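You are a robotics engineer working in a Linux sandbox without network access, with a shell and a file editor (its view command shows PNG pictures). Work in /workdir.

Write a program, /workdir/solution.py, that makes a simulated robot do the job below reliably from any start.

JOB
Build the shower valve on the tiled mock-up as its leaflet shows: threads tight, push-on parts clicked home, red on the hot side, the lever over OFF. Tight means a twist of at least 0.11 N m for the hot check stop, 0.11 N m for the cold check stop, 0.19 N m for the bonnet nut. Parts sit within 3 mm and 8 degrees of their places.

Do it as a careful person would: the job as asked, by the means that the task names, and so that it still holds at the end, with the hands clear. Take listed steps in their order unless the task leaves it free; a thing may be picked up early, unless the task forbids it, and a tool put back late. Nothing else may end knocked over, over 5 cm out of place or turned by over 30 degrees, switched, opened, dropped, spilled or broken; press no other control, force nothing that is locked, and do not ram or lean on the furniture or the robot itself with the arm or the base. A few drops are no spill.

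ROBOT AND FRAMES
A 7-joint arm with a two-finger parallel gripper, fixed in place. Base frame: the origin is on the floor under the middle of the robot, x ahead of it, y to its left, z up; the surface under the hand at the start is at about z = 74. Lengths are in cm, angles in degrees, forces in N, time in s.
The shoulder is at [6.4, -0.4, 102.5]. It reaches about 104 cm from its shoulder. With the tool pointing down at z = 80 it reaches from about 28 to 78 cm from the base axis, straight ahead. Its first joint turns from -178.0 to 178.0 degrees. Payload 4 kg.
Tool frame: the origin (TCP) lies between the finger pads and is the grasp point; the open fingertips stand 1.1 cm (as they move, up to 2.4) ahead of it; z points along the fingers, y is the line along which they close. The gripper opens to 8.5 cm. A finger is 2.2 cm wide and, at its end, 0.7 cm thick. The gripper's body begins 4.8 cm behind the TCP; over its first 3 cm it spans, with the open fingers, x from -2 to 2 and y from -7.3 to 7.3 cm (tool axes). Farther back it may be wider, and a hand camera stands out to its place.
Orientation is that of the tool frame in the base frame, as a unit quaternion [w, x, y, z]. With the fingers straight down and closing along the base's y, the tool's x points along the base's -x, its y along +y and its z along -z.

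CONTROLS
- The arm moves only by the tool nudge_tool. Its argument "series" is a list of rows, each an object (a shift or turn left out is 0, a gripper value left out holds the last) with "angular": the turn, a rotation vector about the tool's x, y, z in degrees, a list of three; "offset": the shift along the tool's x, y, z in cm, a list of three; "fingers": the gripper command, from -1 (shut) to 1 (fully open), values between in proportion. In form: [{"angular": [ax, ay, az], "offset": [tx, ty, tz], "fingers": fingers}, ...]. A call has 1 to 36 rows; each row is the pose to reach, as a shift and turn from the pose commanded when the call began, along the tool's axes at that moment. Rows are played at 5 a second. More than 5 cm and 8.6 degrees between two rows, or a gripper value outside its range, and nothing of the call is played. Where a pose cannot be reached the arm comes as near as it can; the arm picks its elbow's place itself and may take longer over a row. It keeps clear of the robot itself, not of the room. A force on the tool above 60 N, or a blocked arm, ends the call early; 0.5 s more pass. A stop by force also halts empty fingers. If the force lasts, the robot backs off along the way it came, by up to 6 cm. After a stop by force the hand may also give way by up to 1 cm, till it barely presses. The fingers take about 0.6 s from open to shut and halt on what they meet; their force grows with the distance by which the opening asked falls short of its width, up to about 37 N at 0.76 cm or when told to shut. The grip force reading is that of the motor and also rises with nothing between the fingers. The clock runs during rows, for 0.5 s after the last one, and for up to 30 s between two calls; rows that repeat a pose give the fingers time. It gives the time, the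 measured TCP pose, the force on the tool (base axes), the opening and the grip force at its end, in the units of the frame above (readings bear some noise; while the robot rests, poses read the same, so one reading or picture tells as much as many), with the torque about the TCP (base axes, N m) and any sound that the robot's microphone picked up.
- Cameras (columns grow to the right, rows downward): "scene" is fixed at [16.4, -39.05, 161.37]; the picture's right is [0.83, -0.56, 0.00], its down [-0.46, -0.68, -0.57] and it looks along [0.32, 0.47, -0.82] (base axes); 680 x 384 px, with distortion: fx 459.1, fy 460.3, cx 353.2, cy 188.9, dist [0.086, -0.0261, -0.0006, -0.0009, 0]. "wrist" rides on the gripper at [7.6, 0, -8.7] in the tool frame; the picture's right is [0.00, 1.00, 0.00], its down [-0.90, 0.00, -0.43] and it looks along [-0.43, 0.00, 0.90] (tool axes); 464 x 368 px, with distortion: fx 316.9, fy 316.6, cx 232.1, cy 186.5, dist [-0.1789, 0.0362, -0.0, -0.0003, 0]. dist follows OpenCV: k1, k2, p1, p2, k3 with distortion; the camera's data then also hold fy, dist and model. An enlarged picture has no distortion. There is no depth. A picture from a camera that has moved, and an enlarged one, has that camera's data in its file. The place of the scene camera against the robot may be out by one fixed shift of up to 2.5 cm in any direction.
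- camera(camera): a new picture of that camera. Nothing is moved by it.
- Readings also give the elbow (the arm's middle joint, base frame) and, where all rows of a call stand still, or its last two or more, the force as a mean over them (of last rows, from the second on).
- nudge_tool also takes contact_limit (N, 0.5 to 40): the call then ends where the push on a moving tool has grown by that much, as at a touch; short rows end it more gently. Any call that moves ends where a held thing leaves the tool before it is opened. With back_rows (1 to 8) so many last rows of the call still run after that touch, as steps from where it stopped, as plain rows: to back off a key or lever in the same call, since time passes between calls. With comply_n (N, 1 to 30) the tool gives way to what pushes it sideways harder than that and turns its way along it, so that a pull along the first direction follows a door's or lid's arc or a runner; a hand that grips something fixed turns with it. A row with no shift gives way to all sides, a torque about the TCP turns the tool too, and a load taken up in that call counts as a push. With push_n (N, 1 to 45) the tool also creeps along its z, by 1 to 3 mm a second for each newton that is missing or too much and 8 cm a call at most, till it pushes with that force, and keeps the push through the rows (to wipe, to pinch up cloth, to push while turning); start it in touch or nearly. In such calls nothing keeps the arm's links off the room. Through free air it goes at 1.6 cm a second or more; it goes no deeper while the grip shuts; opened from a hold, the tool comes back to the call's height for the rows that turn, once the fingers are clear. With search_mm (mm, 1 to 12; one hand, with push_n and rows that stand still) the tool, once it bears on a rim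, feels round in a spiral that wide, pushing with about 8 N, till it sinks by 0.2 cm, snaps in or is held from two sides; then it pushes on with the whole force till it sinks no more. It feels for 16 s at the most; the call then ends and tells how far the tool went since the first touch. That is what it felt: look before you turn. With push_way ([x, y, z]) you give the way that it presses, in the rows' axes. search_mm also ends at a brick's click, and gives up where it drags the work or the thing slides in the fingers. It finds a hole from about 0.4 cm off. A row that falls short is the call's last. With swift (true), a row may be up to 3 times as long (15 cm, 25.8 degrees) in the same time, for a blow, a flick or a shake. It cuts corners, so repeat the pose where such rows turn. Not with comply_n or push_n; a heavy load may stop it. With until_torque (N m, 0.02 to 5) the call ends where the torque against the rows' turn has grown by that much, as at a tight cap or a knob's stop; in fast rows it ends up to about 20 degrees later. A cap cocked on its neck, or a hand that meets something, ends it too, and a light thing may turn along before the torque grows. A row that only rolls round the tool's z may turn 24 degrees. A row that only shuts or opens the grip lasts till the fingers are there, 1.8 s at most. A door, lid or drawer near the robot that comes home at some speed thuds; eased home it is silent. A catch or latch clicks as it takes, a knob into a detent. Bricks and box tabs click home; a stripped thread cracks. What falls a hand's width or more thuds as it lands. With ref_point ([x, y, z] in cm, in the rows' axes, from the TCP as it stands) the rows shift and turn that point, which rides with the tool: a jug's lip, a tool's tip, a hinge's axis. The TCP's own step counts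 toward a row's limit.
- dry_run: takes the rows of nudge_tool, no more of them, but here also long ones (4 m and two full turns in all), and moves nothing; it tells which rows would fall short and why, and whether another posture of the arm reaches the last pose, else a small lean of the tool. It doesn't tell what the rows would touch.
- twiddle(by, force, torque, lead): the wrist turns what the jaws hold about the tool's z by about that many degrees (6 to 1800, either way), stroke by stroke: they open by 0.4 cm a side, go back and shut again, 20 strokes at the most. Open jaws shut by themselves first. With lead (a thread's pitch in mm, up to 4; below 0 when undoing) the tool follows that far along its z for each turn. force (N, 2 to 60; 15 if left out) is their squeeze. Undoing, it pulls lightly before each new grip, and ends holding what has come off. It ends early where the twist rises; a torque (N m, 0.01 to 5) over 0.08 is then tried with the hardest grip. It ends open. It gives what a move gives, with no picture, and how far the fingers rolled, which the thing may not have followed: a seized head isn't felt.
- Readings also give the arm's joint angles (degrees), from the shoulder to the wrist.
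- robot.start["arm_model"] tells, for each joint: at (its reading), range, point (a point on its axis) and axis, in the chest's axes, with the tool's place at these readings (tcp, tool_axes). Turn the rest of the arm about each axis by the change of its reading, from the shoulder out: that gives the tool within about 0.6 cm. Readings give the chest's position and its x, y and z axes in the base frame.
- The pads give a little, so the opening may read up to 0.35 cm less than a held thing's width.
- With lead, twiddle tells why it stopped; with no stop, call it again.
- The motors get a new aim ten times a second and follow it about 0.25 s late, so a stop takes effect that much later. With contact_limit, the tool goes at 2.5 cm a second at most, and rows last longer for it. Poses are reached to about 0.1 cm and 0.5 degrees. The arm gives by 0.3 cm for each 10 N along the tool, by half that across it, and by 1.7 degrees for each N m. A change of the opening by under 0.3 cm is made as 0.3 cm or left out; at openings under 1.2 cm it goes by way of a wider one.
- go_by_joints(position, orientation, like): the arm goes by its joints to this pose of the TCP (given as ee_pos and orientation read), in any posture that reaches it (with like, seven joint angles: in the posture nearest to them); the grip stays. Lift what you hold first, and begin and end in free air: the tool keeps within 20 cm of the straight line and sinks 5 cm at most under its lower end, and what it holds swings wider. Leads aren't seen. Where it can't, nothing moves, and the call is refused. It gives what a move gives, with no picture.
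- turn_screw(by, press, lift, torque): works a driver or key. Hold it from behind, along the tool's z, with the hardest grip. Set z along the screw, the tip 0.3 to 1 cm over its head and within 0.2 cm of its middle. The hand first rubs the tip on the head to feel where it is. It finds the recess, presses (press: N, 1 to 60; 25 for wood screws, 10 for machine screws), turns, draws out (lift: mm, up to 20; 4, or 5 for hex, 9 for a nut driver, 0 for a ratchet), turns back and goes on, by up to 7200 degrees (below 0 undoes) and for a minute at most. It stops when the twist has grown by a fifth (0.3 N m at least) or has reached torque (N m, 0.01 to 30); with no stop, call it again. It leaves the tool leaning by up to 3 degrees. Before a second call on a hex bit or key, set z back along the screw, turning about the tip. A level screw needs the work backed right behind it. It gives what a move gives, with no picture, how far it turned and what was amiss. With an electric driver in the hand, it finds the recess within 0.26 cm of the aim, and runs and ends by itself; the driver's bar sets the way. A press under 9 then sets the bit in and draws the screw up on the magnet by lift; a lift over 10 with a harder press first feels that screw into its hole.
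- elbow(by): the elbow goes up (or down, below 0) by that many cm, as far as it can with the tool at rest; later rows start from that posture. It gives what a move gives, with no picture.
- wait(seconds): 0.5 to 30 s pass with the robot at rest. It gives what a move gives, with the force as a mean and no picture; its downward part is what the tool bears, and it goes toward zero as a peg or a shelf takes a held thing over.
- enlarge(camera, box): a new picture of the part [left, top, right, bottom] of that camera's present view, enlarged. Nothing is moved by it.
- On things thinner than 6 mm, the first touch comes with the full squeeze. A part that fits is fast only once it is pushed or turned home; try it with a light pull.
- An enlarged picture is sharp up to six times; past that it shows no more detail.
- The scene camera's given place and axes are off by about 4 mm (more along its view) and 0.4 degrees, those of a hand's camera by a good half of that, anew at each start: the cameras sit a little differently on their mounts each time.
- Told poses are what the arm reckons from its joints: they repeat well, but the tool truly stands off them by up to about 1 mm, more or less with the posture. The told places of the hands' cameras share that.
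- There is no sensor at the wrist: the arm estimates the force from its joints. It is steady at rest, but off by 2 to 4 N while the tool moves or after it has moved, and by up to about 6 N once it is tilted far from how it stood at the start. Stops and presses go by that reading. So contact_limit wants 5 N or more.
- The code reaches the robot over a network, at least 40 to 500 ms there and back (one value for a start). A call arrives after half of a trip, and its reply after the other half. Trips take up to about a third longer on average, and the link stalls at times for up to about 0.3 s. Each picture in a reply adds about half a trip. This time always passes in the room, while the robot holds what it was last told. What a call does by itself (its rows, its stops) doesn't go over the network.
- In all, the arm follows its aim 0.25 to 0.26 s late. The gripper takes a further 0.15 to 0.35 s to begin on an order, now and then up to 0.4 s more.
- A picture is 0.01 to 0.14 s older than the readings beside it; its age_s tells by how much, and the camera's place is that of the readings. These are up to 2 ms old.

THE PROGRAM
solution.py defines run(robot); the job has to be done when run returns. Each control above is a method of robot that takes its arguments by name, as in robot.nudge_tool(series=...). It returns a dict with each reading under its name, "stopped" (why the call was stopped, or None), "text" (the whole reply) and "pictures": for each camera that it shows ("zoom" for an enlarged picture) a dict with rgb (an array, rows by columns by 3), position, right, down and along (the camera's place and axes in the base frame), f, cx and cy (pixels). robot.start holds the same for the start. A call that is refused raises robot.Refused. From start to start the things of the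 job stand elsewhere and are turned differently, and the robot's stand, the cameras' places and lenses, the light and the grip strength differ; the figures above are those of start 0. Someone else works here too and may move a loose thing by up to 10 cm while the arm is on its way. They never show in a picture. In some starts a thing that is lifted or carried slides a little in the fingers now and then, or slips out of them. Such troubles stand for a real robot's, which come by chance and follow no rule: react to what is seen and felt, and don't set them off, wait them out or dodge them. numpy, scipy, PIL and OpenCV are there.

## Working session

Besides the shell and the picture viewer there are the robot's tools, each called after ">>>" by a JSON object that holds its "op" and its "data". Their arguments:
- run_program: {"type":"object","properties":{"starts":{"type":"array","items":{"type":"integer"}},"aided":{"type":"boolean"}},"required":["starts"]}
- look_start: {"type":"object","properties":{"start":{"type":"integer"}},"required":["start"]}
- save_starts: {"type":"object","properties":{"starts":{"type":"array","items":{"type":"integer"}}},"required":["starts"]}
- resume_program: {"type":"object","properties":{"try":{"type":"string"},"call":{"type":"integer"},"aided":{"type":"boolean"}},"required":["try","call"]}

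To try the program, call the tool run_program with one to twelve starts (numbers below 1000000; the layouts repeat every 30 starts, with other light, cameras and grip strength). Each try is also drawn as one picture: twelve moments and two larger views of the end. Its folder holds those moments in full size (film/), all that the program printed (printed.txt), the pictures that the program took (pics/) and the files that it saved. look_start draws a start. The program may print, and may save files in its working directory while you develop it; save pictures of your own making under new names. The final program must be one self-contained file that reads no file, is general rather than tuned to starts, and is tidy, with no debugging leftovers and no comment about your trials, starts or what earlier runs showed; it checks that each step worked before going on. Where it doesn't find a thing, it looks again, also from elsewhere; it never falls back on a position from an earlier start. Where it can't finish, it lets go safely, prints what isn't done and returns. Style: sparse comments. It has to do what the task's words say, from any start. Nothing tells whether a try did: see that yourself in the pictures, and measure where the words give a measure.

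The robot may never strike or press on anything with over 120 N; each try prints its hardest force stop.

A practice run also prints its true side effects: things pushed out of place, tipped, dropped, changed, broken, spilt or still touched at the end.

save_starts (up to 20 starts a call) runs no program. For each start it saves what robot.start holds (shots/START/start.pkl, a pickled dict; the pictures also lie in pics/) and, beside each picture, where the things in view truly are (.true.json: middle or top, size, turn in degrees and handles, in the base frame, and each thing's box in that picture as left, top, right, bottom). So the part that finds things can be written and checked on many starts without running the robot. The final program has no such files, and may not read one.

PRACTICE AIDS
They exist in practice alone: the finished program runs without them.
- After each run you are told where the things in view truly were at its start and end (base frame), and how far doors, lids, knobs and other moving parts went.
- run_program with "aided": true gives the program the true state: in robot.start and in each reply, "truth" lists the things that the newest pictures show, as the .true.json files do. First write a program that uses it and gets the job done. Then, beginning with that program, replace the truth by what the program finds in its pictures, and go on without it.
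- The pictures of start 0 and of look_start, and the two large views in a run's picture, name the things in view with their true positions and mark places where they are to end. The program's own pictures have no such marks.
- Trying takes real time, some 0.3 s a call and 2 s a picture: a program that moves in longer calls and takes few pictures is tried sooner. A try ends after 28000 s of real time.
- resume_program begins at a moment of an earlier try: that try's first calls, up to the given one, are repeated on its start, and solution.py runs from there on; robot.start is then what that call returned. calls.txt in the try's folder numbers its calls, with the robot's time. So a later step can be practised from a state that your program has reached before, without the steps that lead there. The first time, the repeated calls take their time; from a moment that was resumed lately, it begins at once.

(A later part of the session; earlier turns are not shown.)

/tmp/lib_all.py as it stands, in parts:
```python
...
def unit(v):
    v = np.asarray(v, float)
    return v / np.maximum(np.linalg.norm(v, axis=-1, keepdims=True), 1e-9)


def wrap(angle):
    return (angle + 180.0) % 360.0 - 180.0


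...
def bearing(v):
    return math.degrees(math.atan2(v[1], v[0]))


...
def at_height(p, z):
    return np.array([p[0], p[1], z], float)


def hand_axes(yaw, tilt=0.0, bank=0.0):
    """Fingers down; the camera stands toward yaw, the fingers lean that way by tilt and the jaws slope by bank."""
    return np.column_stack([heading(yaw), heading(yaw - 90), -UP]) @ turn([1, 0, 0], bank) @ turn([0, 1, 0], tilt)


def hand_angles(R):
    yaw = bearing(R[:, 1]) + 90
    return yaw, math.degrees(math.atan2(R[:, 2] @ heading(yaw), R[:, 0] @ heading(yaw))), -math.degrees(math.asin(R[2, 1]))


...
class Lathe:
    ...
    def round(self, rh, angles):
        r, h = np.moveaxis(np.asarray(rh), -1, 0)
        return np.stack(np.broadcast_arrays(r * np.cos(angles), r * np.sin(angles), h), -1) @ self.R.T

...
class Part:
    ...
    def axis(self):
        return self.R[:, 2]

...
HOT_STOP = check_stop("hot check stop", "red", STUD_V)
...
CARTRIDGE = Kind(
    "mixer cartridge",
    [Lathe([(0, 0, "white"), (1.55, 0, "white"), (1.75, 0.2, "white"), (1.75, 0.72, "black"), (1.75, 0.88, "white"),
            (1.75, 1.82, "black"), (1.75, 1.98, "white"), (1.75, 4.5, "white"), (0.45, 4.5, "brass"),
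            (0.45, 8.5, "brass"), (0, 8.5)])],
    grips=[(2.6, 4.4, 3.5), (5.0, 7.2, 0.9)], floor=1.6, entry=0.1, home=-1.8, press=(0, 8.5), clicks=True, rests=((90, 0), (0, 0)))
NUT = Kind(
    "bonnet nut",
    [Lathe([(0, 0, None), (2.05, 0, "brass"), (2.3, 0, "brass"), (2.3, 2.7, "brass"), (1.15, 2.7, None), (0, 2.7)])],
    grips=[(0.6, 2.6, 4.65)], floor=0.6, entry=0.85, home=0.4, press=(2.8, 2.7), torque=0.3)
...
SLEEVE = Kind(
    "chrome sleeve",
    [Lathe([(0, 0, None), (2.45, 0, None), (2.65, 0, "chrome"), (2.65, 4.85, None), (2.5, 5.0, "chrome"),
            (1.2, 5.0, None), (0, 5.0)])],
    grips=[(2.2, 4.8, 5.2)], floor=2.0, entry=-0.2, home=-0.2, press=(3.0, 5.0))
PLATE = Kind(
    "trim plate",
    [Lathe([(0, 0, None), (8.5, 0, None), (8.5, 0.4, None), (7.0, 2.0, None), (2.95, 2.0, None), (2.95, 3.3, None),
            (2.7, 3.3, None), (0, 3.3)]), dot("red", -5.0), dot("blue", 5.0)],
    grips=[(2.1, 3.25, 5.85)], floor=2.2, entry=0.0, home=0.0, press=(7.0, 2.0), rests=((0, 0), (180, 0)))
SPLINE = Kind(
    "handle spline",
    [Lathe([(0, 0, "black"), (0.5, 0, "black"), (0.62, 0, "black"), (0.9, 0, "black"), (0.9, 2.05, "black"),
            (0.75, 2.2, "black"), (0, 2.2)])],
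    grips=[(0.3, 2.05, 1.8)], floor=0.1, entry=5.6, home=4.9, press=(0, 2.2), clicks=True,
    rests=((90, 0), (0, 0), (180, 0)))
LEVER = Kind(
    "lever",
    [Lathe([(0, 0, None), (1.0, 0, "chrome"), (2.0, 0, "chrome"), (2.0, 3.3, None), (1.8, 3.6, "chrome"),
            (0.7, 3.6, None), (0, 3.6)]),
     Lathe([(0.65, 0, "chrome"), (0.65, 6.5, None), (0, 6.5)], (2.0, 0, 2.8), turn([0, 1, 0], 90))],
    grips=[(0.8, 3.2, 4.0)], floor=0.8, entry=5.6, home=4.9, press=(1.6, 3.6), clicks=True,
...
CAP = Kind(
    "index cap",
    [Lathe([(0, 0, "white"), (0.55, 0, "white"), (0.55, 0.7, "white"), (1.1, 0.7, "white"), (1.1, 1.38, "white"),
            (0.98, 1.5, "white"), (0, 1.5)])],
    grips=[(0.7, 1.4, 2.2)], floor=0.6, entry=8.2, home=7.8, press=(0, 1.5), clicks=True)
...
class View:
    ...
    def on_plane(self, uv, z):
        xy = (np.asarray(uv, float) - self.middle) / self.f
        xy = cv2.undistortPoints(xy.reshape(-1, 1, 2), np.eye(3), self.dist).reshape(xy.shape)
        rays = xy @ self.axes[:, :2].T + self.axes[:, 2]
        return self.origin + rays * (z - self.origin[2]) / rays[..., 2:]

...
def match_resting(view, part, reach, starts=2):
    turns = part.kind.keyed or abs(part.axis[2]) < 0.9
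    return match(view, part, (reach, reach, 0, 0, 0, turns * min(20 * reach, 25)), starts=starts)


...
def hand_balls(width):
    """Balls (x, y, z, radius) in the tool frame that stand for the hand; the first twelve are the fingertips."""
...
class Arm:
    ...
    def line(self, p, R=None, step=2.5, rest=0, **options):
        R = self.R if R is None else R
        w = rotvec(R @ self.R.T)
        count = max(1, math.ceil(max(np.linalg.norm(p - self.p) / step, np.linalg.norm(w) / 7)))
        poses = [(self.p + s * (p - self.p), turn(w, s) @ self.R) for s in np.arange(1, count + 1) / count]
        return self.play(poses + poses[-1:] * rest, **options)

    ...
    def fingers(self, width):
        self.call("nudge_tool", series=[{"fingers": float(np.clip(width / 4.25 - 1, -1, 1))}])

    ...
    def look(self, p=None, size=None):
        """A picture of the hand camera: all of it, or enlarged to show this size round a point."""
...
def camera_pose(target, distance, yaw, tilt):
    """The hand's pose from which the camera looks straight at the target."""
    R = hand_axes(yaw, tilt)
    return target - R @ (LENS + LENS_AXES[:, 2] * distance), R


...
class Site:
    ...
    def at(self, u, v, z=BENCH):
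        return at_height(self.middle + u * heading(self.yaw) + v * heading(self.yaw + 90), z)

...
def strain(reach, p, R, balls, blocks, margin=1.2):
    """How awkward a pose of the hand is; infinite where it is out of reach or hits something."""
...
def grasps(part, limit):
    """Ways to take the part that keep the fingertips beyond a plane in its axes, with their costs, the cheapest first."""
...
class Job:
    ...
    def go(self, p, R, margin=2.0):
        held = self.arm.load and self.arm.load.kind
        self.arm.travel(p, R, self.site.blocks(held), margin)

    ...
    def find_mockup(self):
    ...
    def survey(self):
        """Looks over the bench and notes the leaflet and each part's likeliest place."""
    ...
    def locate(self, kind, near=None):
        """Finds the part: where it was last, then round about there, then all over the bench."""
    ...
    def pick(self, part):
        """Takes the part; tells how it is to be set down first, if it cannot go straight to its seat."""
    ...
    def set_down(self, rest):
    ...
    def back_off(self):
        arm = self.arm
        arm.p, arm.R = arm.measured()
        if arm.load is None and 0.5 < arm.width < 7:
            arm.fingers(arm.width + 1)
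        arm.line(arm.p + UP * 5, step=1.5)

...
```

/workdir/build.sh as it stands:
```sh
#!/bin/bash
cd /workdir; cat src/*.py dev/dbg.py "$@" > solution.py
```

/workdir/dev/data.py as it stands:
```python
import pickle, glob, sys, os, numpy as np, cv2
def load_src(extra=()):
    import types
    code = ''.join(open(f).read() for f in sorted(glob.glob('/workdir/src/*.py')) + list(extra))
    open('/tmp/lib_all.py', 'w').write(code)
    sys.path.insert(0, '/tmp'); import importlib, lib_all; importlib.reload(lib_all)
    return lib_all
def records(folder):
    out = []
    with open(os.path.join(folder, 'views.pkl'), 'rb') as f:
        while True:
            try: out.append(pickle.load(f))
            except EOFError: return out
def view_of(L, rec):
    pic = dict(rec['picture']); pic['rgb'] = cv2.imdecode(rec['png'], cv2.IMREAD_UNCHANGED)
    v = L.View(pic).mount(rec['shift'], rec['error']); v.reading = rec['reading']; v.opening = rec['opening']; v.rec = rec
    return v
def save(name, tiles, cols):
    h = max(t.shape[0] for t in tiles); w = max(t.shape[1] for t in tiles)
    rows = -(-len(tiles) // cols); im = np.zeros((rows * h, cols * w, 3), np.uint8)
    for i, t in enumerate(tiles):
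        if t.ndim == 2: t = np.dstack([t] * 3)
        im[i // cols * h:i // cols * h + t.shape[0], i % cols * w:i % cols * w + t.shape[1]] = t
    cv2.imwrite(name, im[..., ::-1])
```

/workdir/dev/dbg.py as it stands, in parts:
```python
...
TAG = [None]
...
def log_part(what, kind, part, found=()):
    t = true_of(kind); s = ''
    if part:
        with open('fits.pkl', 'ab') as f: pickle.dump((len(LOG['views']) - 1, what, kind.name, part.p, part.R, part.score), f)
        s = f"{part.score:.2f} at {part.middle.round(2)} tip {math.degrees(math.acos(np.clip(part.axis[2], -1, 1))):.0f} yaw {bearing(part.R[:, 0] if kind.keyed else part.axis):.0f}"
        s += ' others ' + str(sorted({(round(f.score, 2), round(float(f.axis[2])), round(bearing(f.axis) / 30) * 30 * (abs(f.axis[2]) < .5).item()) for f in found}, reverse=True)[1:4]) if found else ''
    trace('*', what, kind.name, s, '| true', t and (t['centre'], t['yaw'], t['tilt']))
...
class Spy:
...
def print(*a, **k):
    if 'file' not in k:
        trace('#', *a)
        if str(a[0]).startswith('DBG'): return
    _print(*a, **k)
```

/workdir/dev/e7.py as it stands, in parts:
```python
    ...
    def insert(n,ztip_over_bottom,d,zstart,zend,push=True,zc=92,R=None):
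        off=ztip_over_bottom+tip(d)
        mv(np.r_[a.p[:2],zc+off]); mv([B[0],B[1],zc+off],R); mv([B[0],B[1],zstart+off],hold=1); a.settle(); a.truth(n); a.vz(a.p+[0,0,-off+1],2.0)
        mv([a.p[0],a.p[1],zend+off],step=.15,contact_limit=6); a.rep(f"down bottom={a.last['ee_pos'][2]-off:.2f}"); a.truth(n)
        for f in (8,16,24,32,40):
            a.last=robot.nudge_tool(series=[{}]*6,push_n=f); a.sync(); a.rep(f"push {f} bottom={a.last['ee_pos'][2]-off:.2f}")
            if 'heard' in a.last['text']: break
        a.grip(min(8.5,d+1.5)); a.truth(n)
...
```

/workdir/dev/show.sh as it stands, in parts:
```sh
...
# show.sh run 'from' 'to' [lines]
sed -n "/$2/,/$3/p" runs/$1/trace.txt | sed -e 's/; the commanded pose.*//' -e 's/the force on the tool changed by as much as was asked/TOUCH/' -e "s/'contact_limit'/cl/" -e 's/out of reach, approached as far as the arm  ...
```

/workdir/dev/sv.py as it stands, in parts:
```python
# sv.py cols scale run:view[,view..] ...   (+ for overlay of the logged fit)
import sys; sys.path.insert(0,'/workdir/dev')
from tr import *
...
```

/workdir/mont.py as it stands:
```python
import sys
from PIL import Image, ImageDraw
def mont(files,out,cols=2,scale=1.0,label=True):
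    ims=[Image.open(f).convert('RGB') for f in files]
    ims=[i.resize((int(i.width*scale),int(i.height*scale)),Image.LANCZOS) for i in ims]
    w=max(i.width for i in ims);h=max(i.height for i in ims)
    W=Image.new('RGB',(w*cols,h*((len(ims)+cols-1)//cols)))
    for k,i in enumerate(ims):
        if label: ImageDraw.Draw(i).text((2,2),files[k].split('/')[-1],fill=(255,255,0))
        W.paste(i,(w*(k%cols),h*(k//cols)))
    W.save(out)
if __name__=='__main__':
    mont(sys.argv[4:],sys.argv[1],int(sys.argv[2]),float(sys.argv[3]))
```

View /workdir/pics/m.png

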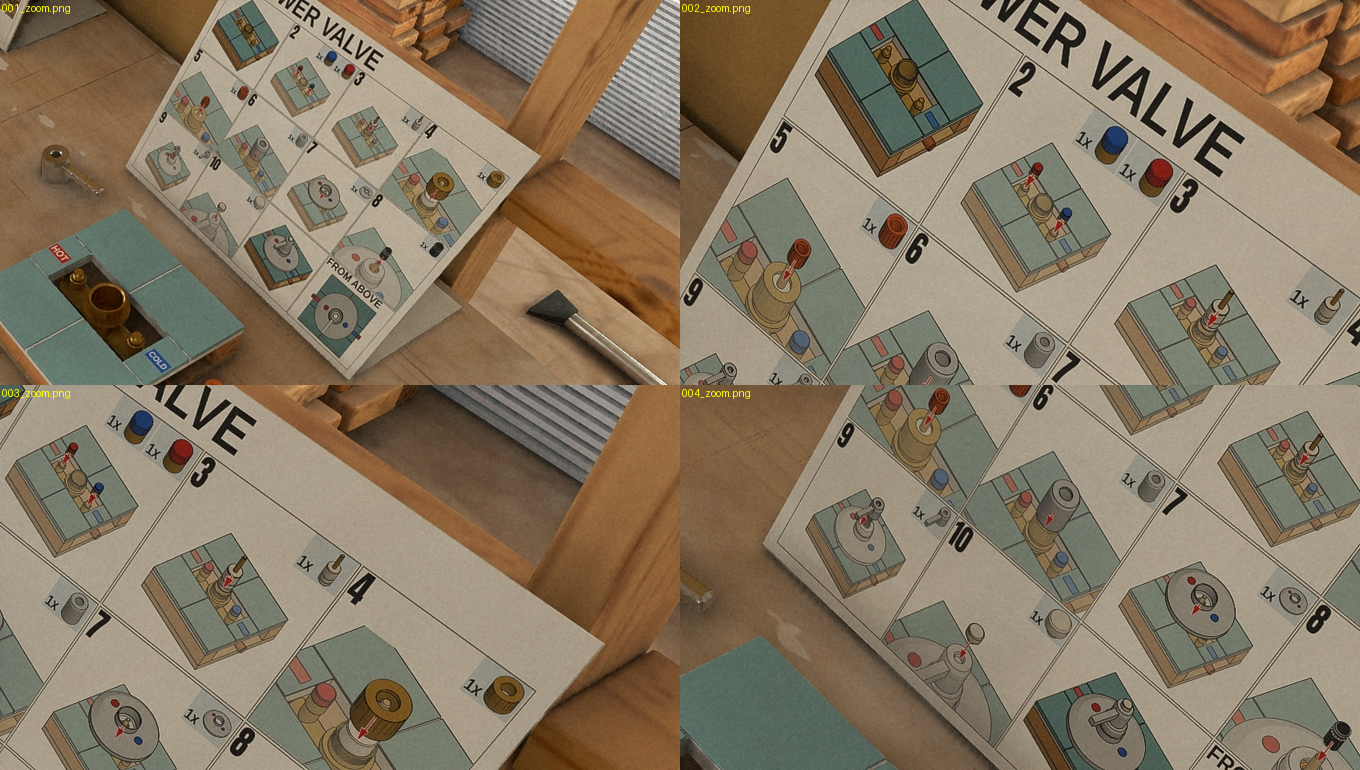

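```bash
cd /workdir && cat > dev/c2.py <<'EOF'


def run(robot):
    robot = Spy(robot)
    job = Job(robot); arm = job.arm
    job.find_mockup(); job.survey(); site = job.site
    x0 = robot.start['ee_pos'][0]
    kinds = [HOT_STOP, NUT, SLEEVE, CAP] if abs(x0 - 36.23) < 0.5 else [SPLINE, CARTRIDGE, PLATE, LEVER]
    def around(part, tag):
        k = part.kind; arm.fingers(8.5)
        lying = abs(part.axis[2]) < 0.9
        a0 = bearing(part.axis) if lying else site.yaw
        for dy, tilts in [(0, (62, 50, 38)), (0, (-15, -5)), (180, (62, 50, 38)), (180, (-15, -5)), (90, (25, 10)), (-90, (62, 50))]:
            for tilt in tilts:
                p, R = camera_pose(part.middle, max(17, 1.5 * k.span), a0 + dy, tilt)
                if strain(job.reach, p, R, hand_balls(8.5), site.blocks(), 2) < 4:
                    try:
                        job.go(p, R)
                    except Trouble as e:
                        print(e); continue
                    TAG[0] = tag + ' ' + k.name
                    v = arm.look(part.middle, k.span + 1.5)
                    log_part('around', k, match_resting(v, part, 0.4))
                    break
    for k in kinds:
        try:
            k_rests = k.rests; k.rests = k.rests[:1]
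            part = job.locate(k); k.rests = k_rests
            around(part, 'start')
            if k in (SPLINE, CARTRIDGE, PLATE): continue
            best = None
            blocks = site.blocks(k)
            for cost, g in grasps(part, (np.array([1., 0, 0]), -3)):
                yaw, tilt, bank = hand_angles(g.R)
                if tilt >= 40 and abs(bank) < 1 and (k is not LEVER or abs(abs(wrap(yaw - bearing(part.R[:, 0]))) - 0) < 12):
                    if strain(job.reach, g.p, g.R, hand_balls(g.opening), blocks) < 5:
                        best = g; break
            if best is None: print(k.name, 'no grasp'); continue
            globals()['plan_move'] = lambda *a: (best, (90, 0))
            job.pick(part)
            job.set_down((90, 0) if k is not LEVER else (90, 180))
            part = job.locate(k)
            around(part, 'lying')
        except (Trouble, GiveUp) as e:
            print(k.name, e)
            if arm.load is not None: return
            job.back_off()
EOF
./build.sh dev/c2.py && python3 -c "import solution"
```

```text
(no output)
```

>>> {"op": "run_program", "data": {"starts": [0,1], "aided": true}}

```text
start 0: the program ran to its end; ended at 359 s after 188 calls; force stops 0; side effects: sv button is still touched; picture: runs/017_start0/film.png
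truly, at the start (base frame, cm): scald limit ring middle [65.2, -5.6, 74.8], turned 154.0 degrees; chrome sleeve middle [36.8, -20.5, 76.5], turned 81.0 degrees; shower trim plate middle [42.2, 24.6, 75.6], turned 90.0 degrees; hot check stop middle [35.2, -13.2, 75.0], turned 112.0 degrees; cold check stop middle [44.5, 4.1, 75.0], turned -56.0 degrees; mixer cartridge middle [64.1, -17.9, 75.7], turned -116.0 degrees; bonnet nut middle [56.7, -8.6, 75.3], turned 31.0 degrees; handle spline middle [59.8, -26.3, 74.9], turned 137.0 degrees; shower lever middle [71.3, 30.3, 75.8], turned 8.0 degrees; index cap middle [78.6, -19.4, 74.7], turned 144.0 degrees; air fill nipple middle [52.0, 54.2, 77.4], turned -90.0 degrees; hammer arrestor middle [59.0, 54.2, 78.9], turned -90.0 degrees; blue riser pipe middle [52.0, 60.8, 77.6], turned -90.0 degrees; test gauge middle [66.0, 54.2, 78.6], turned -90.0 degrees; red riser pipe middle [59.0, 60.8, 77.6], turned -90.0 degrees
truly, at the end (base frame, cm): scald limit ring middle [65.2, -5.6, 74.8], turned 154.0 degrees; chrome sleeve middle [46.3, -30.4, 76.6], turned -30.0 degrees; shower trim plate middle [42.2, 24.6, 75.6], turned 90.0 degrees; hot check stop middle [35.2, -13.2, 75.0], turned 112.0 degrees; mixer cartridge middle [64.1, -17.9, 75.7], turned -116.0 degrees; bonnet nut middle [51.9, -14.6, 76.4], turned 164.0 degrees; handle spline middle [59.8, -26.3, 74.9], turned 137.0 degrees; shower lever middle [71.3, 30.3, 75.8], turned 8.0 degrees; index cap middle [78.7, -19.4, 77.3], turned 144.0 degrees; shower valve leaflet middle [88.9, 8.0, 87.3], turned -90.0 degrees
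hot check stop the fingers met something on their way down
stopped in row 6: the arm was blocked; the commanded pose is now the measured one
index cap there is no place to set it down

start 1: the program ran to its end; ended at 186 s after 94 calls; force stops 0; side effects: none; picture: runs/017_start1/film.png
truly, at the start (base frame, cm): scald limit ring middle [50.9, -40.6, 74.8], turned 62.0 degrees; chrome sleeve middle [83.9, -28.4, 76.5], turned -55.0 degrees; shower trim plate middle [49.9, 23.8, 75.6], turned -60.0 degrees; hot check stop middle [58.2, -22.0, 75.0], turned -113.0 degrees; cold check stop middle [42.8, -39.7, 75.0], turned 79.0 degrees; mixer cartridge middle [64.7, -31.9, 75.7], turned -125.0 degrees; bonnet nut middle [62.2, -44.2, 75.3], turned 40.0 degrees; handle spline middle [51.0, -24.6, 74.9], turned 107.0 degrees; shower lever middle [76.9, 28.9, 75.8], turned -133.0 degrees; index cap middle [36.2, -11.1, 74.7], turned 112.0 degrees; shower valve leaflet middle [83.4, -0.2, 87.3], turned -86.0 degrees
truly, at the end (base frame, cm): scald limit ring middle [50.9, -40.6, 74.8], turned 62.0 degrees; chrome sleeve middle [83.9, -28.4, 76.5], turned -55.0 degrees; shower trim plate middle [49.9, 23.8, 75.6], turned -60.0 degrees; hot check stop middle [58.2, -22.0, 75.0], turned -113.0 degrees; cold check stop middle [42.8, -39.7, 75.0], turned 79.0 degrees; mixer cartridge middle [64.7, -31.9, 75.7], turned -125.0 degrees; bonnet nut middle [62.2, -44.2, 75.3], turned 40.0 degrees; handle spline middle [51.0, -24.6, 74.9], turned 107.0 degrees; shower lever middle [76.9, 28.9, 75.8], turned -133.0 degrees; index cap middle [36.2, -11.1, 74.7], turned 112.0 degrees; test gauge middle [66.0, 44.2, 78.6], turned -90.0 degrees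; hammer arrestor middle [59.0, 44.2, 78.9], turned -90.0 degrees; white riser pipe middle [66.0, 50.8, 77.6], turned -90.0 degrees; air fill nipple middle [52.0, 44.2, 77.4], turned -90.0 degrees; red riser pipe middle [59.0, 50.8, 77.6], turned -90.0 degrees; shower valve leaflet middle [83.4, -0.2, 87.3], turned -86.0 degrees
lever no grasp
```

```bash
cd /workdir; grep -B6 -A1 "met something\|blocked" runs/017_start0/trace.txt | sed -e 's/; the commanded pose.*//' -e 's/, /,/g' | cut -c1-200 | head -40; for r in 0 1; do grep "  view" runs/017_start$r/trace.txt | tail -n +16 | awk '{printf "%s %s %s; ", $2,$3,$NF}'; echo; done
```

```text
  view 19 hover hot check stop
* hover hot check stop 0.43 at [ 35.18 -13.2   75.  ] tip 0 yaw 0 | true ([35.2,-13.2,75.0],112.0,0)
  113.5 nudge 2  [35.12,-14.2,79.66] [90.4,40.0,-0.1] F [1.3,-1.4,-2.1] w 3.65 j [-57,48,-11,106,-21,60,153] 
  114.5 nudge 2  [35.28,-14.18,79.67] [89.8,40.3,0.3] F [1.4,-0.5,-0.4] w 3.65 j [-57,48,-11,106,-21,60,153] 
  115.6 nudge 2  [35.15,-14.21,79.56] [90.3,39.6,0.1] F [0.5,-0.7,-0.4] w 3.65 j [-56,47,-11,106,-21,59,153] 
  117.9 nudge 6 {'contact_limit': 7} [35.16,-14.12,76.88] [90.0,39.7,-0.0] F [0.1,-0.4,0.1] w 3.65 j [-57,51,-11,106,-21,56,154] ["stopped in row 6: the force on the tool changed by as much as was ask
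# hot check stop the fingers met something on their way down
  119.2 nudge 1  [35.16,-14.12,76.88] [90.0,39.7,-0.0] F [0.1,-0.2,0.2] w 4.64 j [-57,51,-11,106,-21,56,154] 
--
* around chrome sleeve 0.51 at [ 46.28 -30.47  76.65] tip 90 yaw -120 | true ([46.3,-30.4,76.6],-30.0,90)
  299.3 nudge 12  [45.61,-31.68,83.13] [239.9,-15.0,-0.1] F [0.5,-1.6,-0.6] w 8.51 j [-63,46,-26,87,5,54,-80] 
  301.2 elbow 0 {'by': 30} [45.61,-31.63,83.14] [239.9,-15.0,-0.1] F [0.3,-0.1,-1.6] w 8.51 j [-46,43,2,88,-19,56,-60] ['out of reach,approached as far as the arm can: row 1']
  view 43 lying chrome sleeve
* around chrome sleeve 0.47 at [ 46.32 -30.38  76.65] tip 90 yaw -120 | true ([46.3,-30.4,76.6],-30.0,90)
  306.6 nudge 22  [43.85,-34.81,82.67] [27.6,48.0,-0.4] F [1.8,-1.6,-0.1] w 8.51 j [-106,80,-77,97,39,44,63] 
  308.7 nudge 6  [43.33,-35.49,80.4] [59.5,61.6,-0.9] F [0.1,-0.2,0.2] w 8.51 j [-92,96,-84,59,30,88,99] ['the wrist leant on something,up to 24 N','stops so far: 1','stopped in row 6: the arm was blo
# stopped in row 6: the arm was blocked
  310.0 nudge 3  [43.77,-34.97,80.67] [60.1,50.0,0.2] F [0.9,0.0,-0.6] w 8.51 j [-92,89,-81,66,35,82,93] ['stops so far: 1']
15 inspect stop; 16 start stop; 17 start stop; 18 start stop; 19 hover stop; 20 inspect nut; 21 start nut; 22 start nut; 23 start nut; 24 hover nut; 25 held nut; 26 held nut; 27 inspect nut; 28 lying nut; 29 lying nut; 30 lying nut; 31 lying nut; 32 lying nut; 33 inspect sleeve; 34 start sleeve; 35 start sleeve; 36 start sleeve; 37 start sleeve; 38 hover sleeve; 39 held sleeve; 40 held sleeve; 41 inspect sleeve; 42 lying sleeve; 43 lying sleeve; 44 lying sleeve; 45 lying sleeve; 46 lying sleeve; 47 inspect cap; 48 start cap; 49 start cap; 50 hover cap; 51 held cap; 
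15 inspect spline; 16 start spline; 17 start spline; 18 start spline; 19 start spline; 20 start spline; 21 inspect cartridge; 22 start cartridge; 23 start cartridge; 24 start cartridge; 25 start cartridge; 26 inspect plate; 27 start plate; 28 start plate; 29 start plate; 30 start plate; 31 inspect lever; 32 start lever; 33 start lever; 
```

```bash
cd /workdir && python3 - <<'EOF'
import json, glob, collections, numpy as np
names = collections.defaultdict(list)
for s in range(20):
    seen = {}
    for f in glob.glob(f'shots/{s}/pics/*.true.json'):
        for t in json.load(open(f))['things']: seen[t['name']] = t
    for n, t in seen.items(): names[n].append((s, t['centre'], t['foot_top_z'][1]))
for n, v in names.items():
    if len(v) < 15 or 'leaflet' in n: print(n, [(s, c[:2], top) for s, c, top in v][:8])
EOF
python3 mont.py pics/m.png 3 0.68 shots/{0,1,2,3,4,5,6,7,8,9,10,11}/pics/000_scene.png
```

```text
air fill nipple [(0, [52.0, 54.2], 80.9), (3, [71.6, -9.1], 80.9), (7, [52.0, 44.2], 80.9), (10, [52.0, 44.2], 80.9), (13, [52.0, 44.2], 80.9)]
hammer arrestor [(0, [59.0, 54.2], 83.8), (3, [76.5, -14.0], 83.8), (7, [59.0, 44.2], 83.8), (10, [59.0, 44.2], 83.8), (13, [59.0, 44.2], 83.8)]
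blue riser pipe [(0, [52.0, 60.8], 81.2), (3, [76.2, -4.4], 81.2), (7, [52.0, 50.8], 81.2), (10, [52.0, 50.8], 81.2), (13, [52.0, 50.8], 81.2)]
test gauge [(0, [66.0, 54.2], 83.2), (3, [81.5, -19.0], 83.2), (7, [66.0, 44.2], 83.2), (10, [66.0, 44.2], 83.2)]
red riser pipe [(0, [59.0, 60.8], 81.2), (7, [59.0, 50.8], 81.2), (10, [59.0, 50.8], 81.2)]
shower valve leaflet [(1, [83.4, -0.2], 100.5), (6, [71.1, -56.0], 100.5)]
blue pex stub [(4, [31.7, -64.8], 90.2)]
white riser pipe [(7, [66.0, 50.8], 81.2)]
```

View /workdir/pics/m.png

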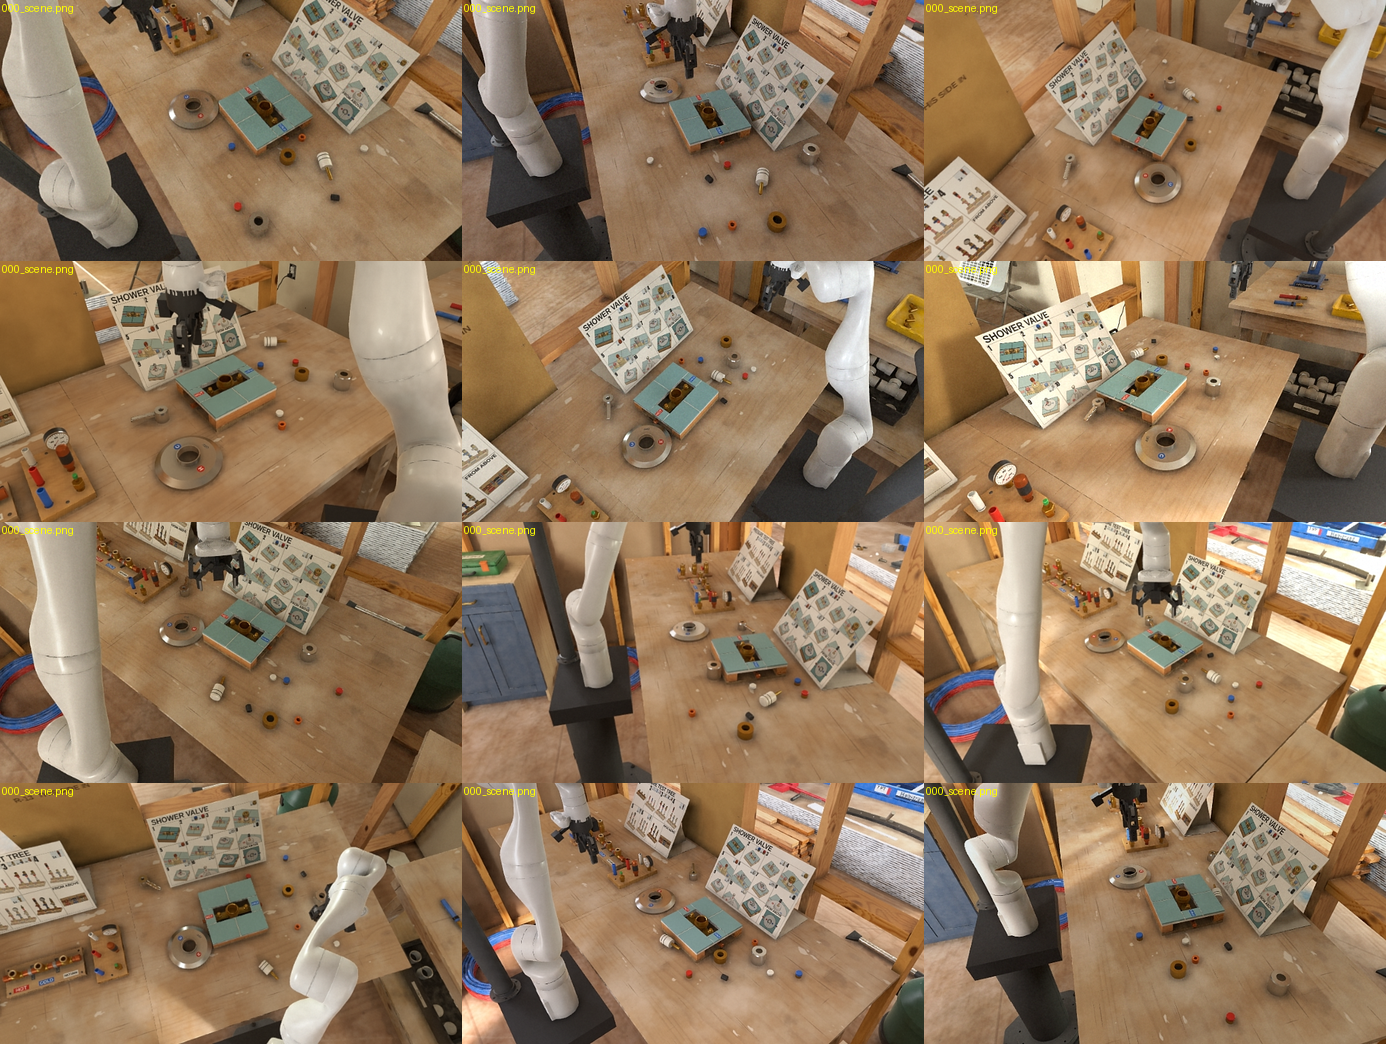

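```bash
cd /workdir && cat > dev/c3.py <<'EOF'


def run(robot):
    robot = Spy(robot)
    job = Job(robot); arm = job.arm
    job.find_mockup(); site = job.site
    for (u, v, z), yaw, tilt in [((-20, -25, 112), -90, 50), ((-5, -25, 108), -90, 75), ((-5, -25, 112), -45, 70), ((-5, -10, 118), 0, 65), ((-8, 15, 115), 45, 70),  ((-12, 25, 110), 90, 65), ((-25, -50, 118), -90, 25),  ((-25, -35, 112), -135, 55)]:
        try:
            arm.line(at_height(arm.p, max(arm.p[2], 108)))
            job.go(site.at(u, v, z), hand_axes(site.yaw + yaw, tilt))
            TAG[0] = f'room {u} {v} {yaw}'
            arm.look()
        except Trouble as e:
            print(u, v, e)
EOF
./build.sh dev/c3.py && python3 -c "import solution"
```

```text
(no output)
```

>>> {"op": "run_program", "data": {"starts": [0], "aided": true}}

```text
start 0: the program ran to its end; ended at 75 s after 47 calls; force stops 0; side effects: none; picture: runs/018_start0/film.png
truly, at the start (base frame, cm): scald limit ring middle [65.2, -5.6, 74.8], turned 154.0 degrees; chrome sleeve middle [36.8, -20.5, 76.5], turned 81.0 degrees; shower trim plate middle [42.2, 24.6, 75.6], turned 90.0 degrees; hot check stop middle [35.2, -13.2, 75.0], turned 112.0 degrees; cold check stop middle [44.5, 4.1, 75.0], turned -56.0 degrees; mixer cartridge middle [64.1, -17.9, 75.7], turned -116.0 degrees; bonnet nut middle [56.7, -8.6, 75.3], turned 31.0 degrees; handle spline middle [59.8, -26.3, 74.9], turned 137.0 degrees; shower lever middle [71.3, 30.3, 75.8], turned 8.0 degrees; index cap middle [78.6, -19.4, 74.7], turned 144.0 degrees; air fill nipple middle [52.0, 54.2, 77.4], turned -90.0 degrees; hammer arrestor middle [59.0, 54.2, 78.9], turned -90.0 degrees; blue riser pipe middle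 [52.0, 60.8, 77.6], turned -90.0 degrees; test gauge middle [66.0, 54.2, 78.6], turned -90.0 degrees; red riser pipe middle [59.0, 60.8, 77.6], turned -90.0 degrees
truly, at the end (base frame, cm): chrome sleeve middle [36.8, -20.5, 76.5], turned 81.0 degrees; shower trim plate middle [42.2, 24.6, 75.6], turned 90.0 degrees; hot check stop middle [35.2, -13.2, 75.0], turned 112.0 degrees; cold check stop middle [44.5, 4.1, 75.0], turned -56.0 degrees; mixer cartridge middle [64.1, -17.9, 75.7], turned -116.0 degrees; bonnet nut middle [56.7, -8.6, 75.3], turned 31.0 degrees; handle spline middle [59.8, -26.3, 74.9], turned 137.0 degrees; shower lever middle [71.3, 30.3, 75.8], turned 8.0 degrees; index cap middle [78.6, -19.4, 74.7], turned 144.0 degrees; blue pex stub middle [31.7, -64.8, 88.8], turned -175.0 degrees
-5 -10 there is no way there
-8 15 there is no way there
```

```bash
cd /workdir && python3 dev/sv.py 3 1 018_start0:9,10,11,12,13,14; python3 - <<'EOF'
import sys; sys.path.insert(0,'/workdir/dev')
from data import *
seen = {}
for r in records('runs/018_start0'):
    for t in r['truth'] or []: seen[t['name']] = t
for n, t in seen.items():
    if abs(t['centre'][1] - 8) > 38 or t['centre'][0] > 85: print(n, np.subtract(t['centre'], (60, 8, 0)).round(1), t['size'], t['foot_top_z'])
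EOF
```

```text
shower valve leaflet [28.9  0.  87.3] [42.0, 19.3, 26.5] [74.0, 100.5]
hammer arrestor [-1.  46.2 78.9] [2.6, 2.6, 9.8] [74.0, 83.8]
test gauge [ 6.  46.2 78.6] [5.2, 2.2, 9.2] [74.0, 83.2]
air fill nipple [-8.  46.2 77.4] [2.5, 2.2, 6.9] [74.0, 80.9]
red riser pipe [-1.  52.8 77.6] [1.6, 1.6, 7.2] [74.0, 81.2]
white riser pipe [ 6.  52.8 77.6] [1.6, 1.6, 7.2] [74.0, 81.2]
blue riser pipe [-8.  52.8 77.6] [1.6, 1.6, 7.2] [74.0, 81.2]
blue pex stub [-28.3 -72.8  88.8] [11.7, 3.4, 2.0] [87.4, 90.2]
red pex stub [-28.3 -81.8  88.8] [11.7, 3.4, 2.0] [87.4, 90.2]
```

View /workdir/pics/m.png

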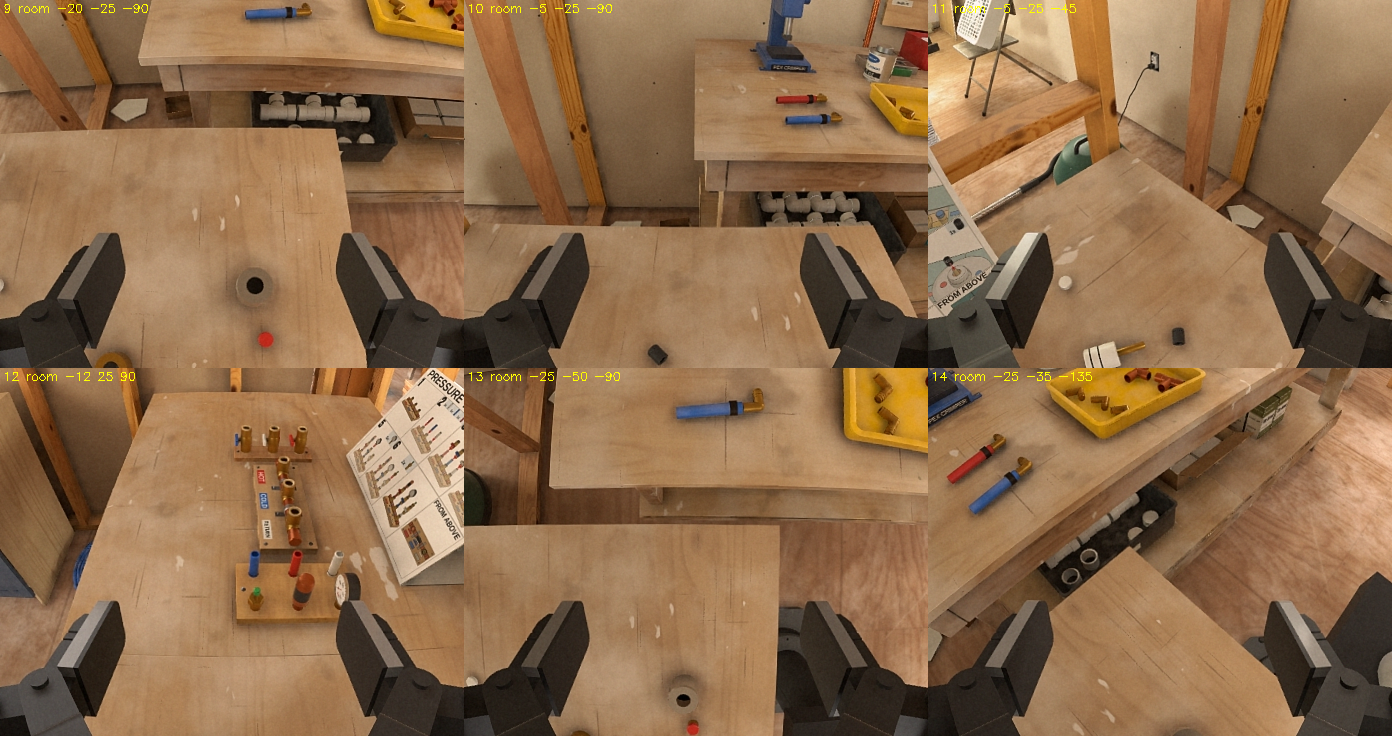

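```bash
cd /workdir && python3 - <<'EOF'
import sys; sys.path.insert(0,'/workdir/dev')
from data import *
L = load_src(); recs = records('runs/018_start0'); V = {i: view_of(L, recs[i]) for i in range(9, 15)}
np.set_printoptions(precision=1, suppress=True)
o = np.array([60, 8, 0])
def P(i, x, y, z): return V[i].on_plane(np.array([x, y], float), z) - o
print('bench near cold corner', P(9, 336, 129, 74), P(13, 780 - 464, 525 - 368, 74), 'far cold corner', P(11, 1125 - 928, 147, 74))
print('near edge', P(12, 150, 395 - 368, 74), P(12, 75, 595 - 368, 74))
print('2nd bench corner', P(9, 139, 56, 88), P(13, 550 - 464, 486 - 368, 88), P(10, 695 - 464, 158, 88), 'edge', P(13, 460, 492 - 368, 88))
print('yellow tray', P(13, 845 - 464, 437 - 368, 92))
def tri(*obs):
    A = np.zeros((2, 2)); b = np.zeros(2)
    for i, x, y in obs:
        d = L.unit((P(i, x, y, V[i].origin[2] - 10) + o - V[i].origin)[:2]); M = np.eye(2) - np.outer(d, d); A += M; b += M @ V[i].origin[:2]
    return np.linalg.solve(A, b) - o[:2]
print('stud A', tri((9, 30, 70), (10, 510 - 464, 120), (11, 1200 - 928, 100)))
print('stud B', tri((9, 90, 50), (10, 575 - 464, 120), (11, 1255 - 928, 100)))
print('stud C', P(11, 1105 - 928, 155, 74), P(11, 1105 - 928, 155, 70))
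print('2nd leaflet', P(12, 402, 583 - 368, 74), P(12, 347, 455 - 368, 74))
EOF
```

```text
bench near cold corner [-40.3 -57.8  74. ] [-40.1 -57.9  74. ] far cold corner [ 39.3 -58.6  74. ]
near edge [-40.7 132.8  74. ] [-39.7  49.1  74. ]
2nd bench corner [ -5.3 -62.4  88. ] [ -5.3 -62.   88. ] [ -5.2 -60.1  88. ] edge [-58.5 -62.1  88. ]
yellow tray [-43.9 -67.7  92. ]
stud A [  56.2 -108.6]
stud B [  50.1 -145.9]
stud C [ 40.4 -53.2  74. ] [ 44.5 -55.9  70. ]
2nd leaflet [20.2 51.6 74. ] [19.9 93.6 74. ]
```

```bash
cd /workdir && python3 dev/sv.py 4 0.8 017_start0:16,17,18,21,22,28,29,30,31,32,42,43,44,45,48,49 && cp pics/m.png pics/m2.png && python3 dev/sv.py 4 0.8 017_start1:16,17,18,19,20,22,23,24,25,27,28,29,30,31,32,33
```

```text
(no output)
```

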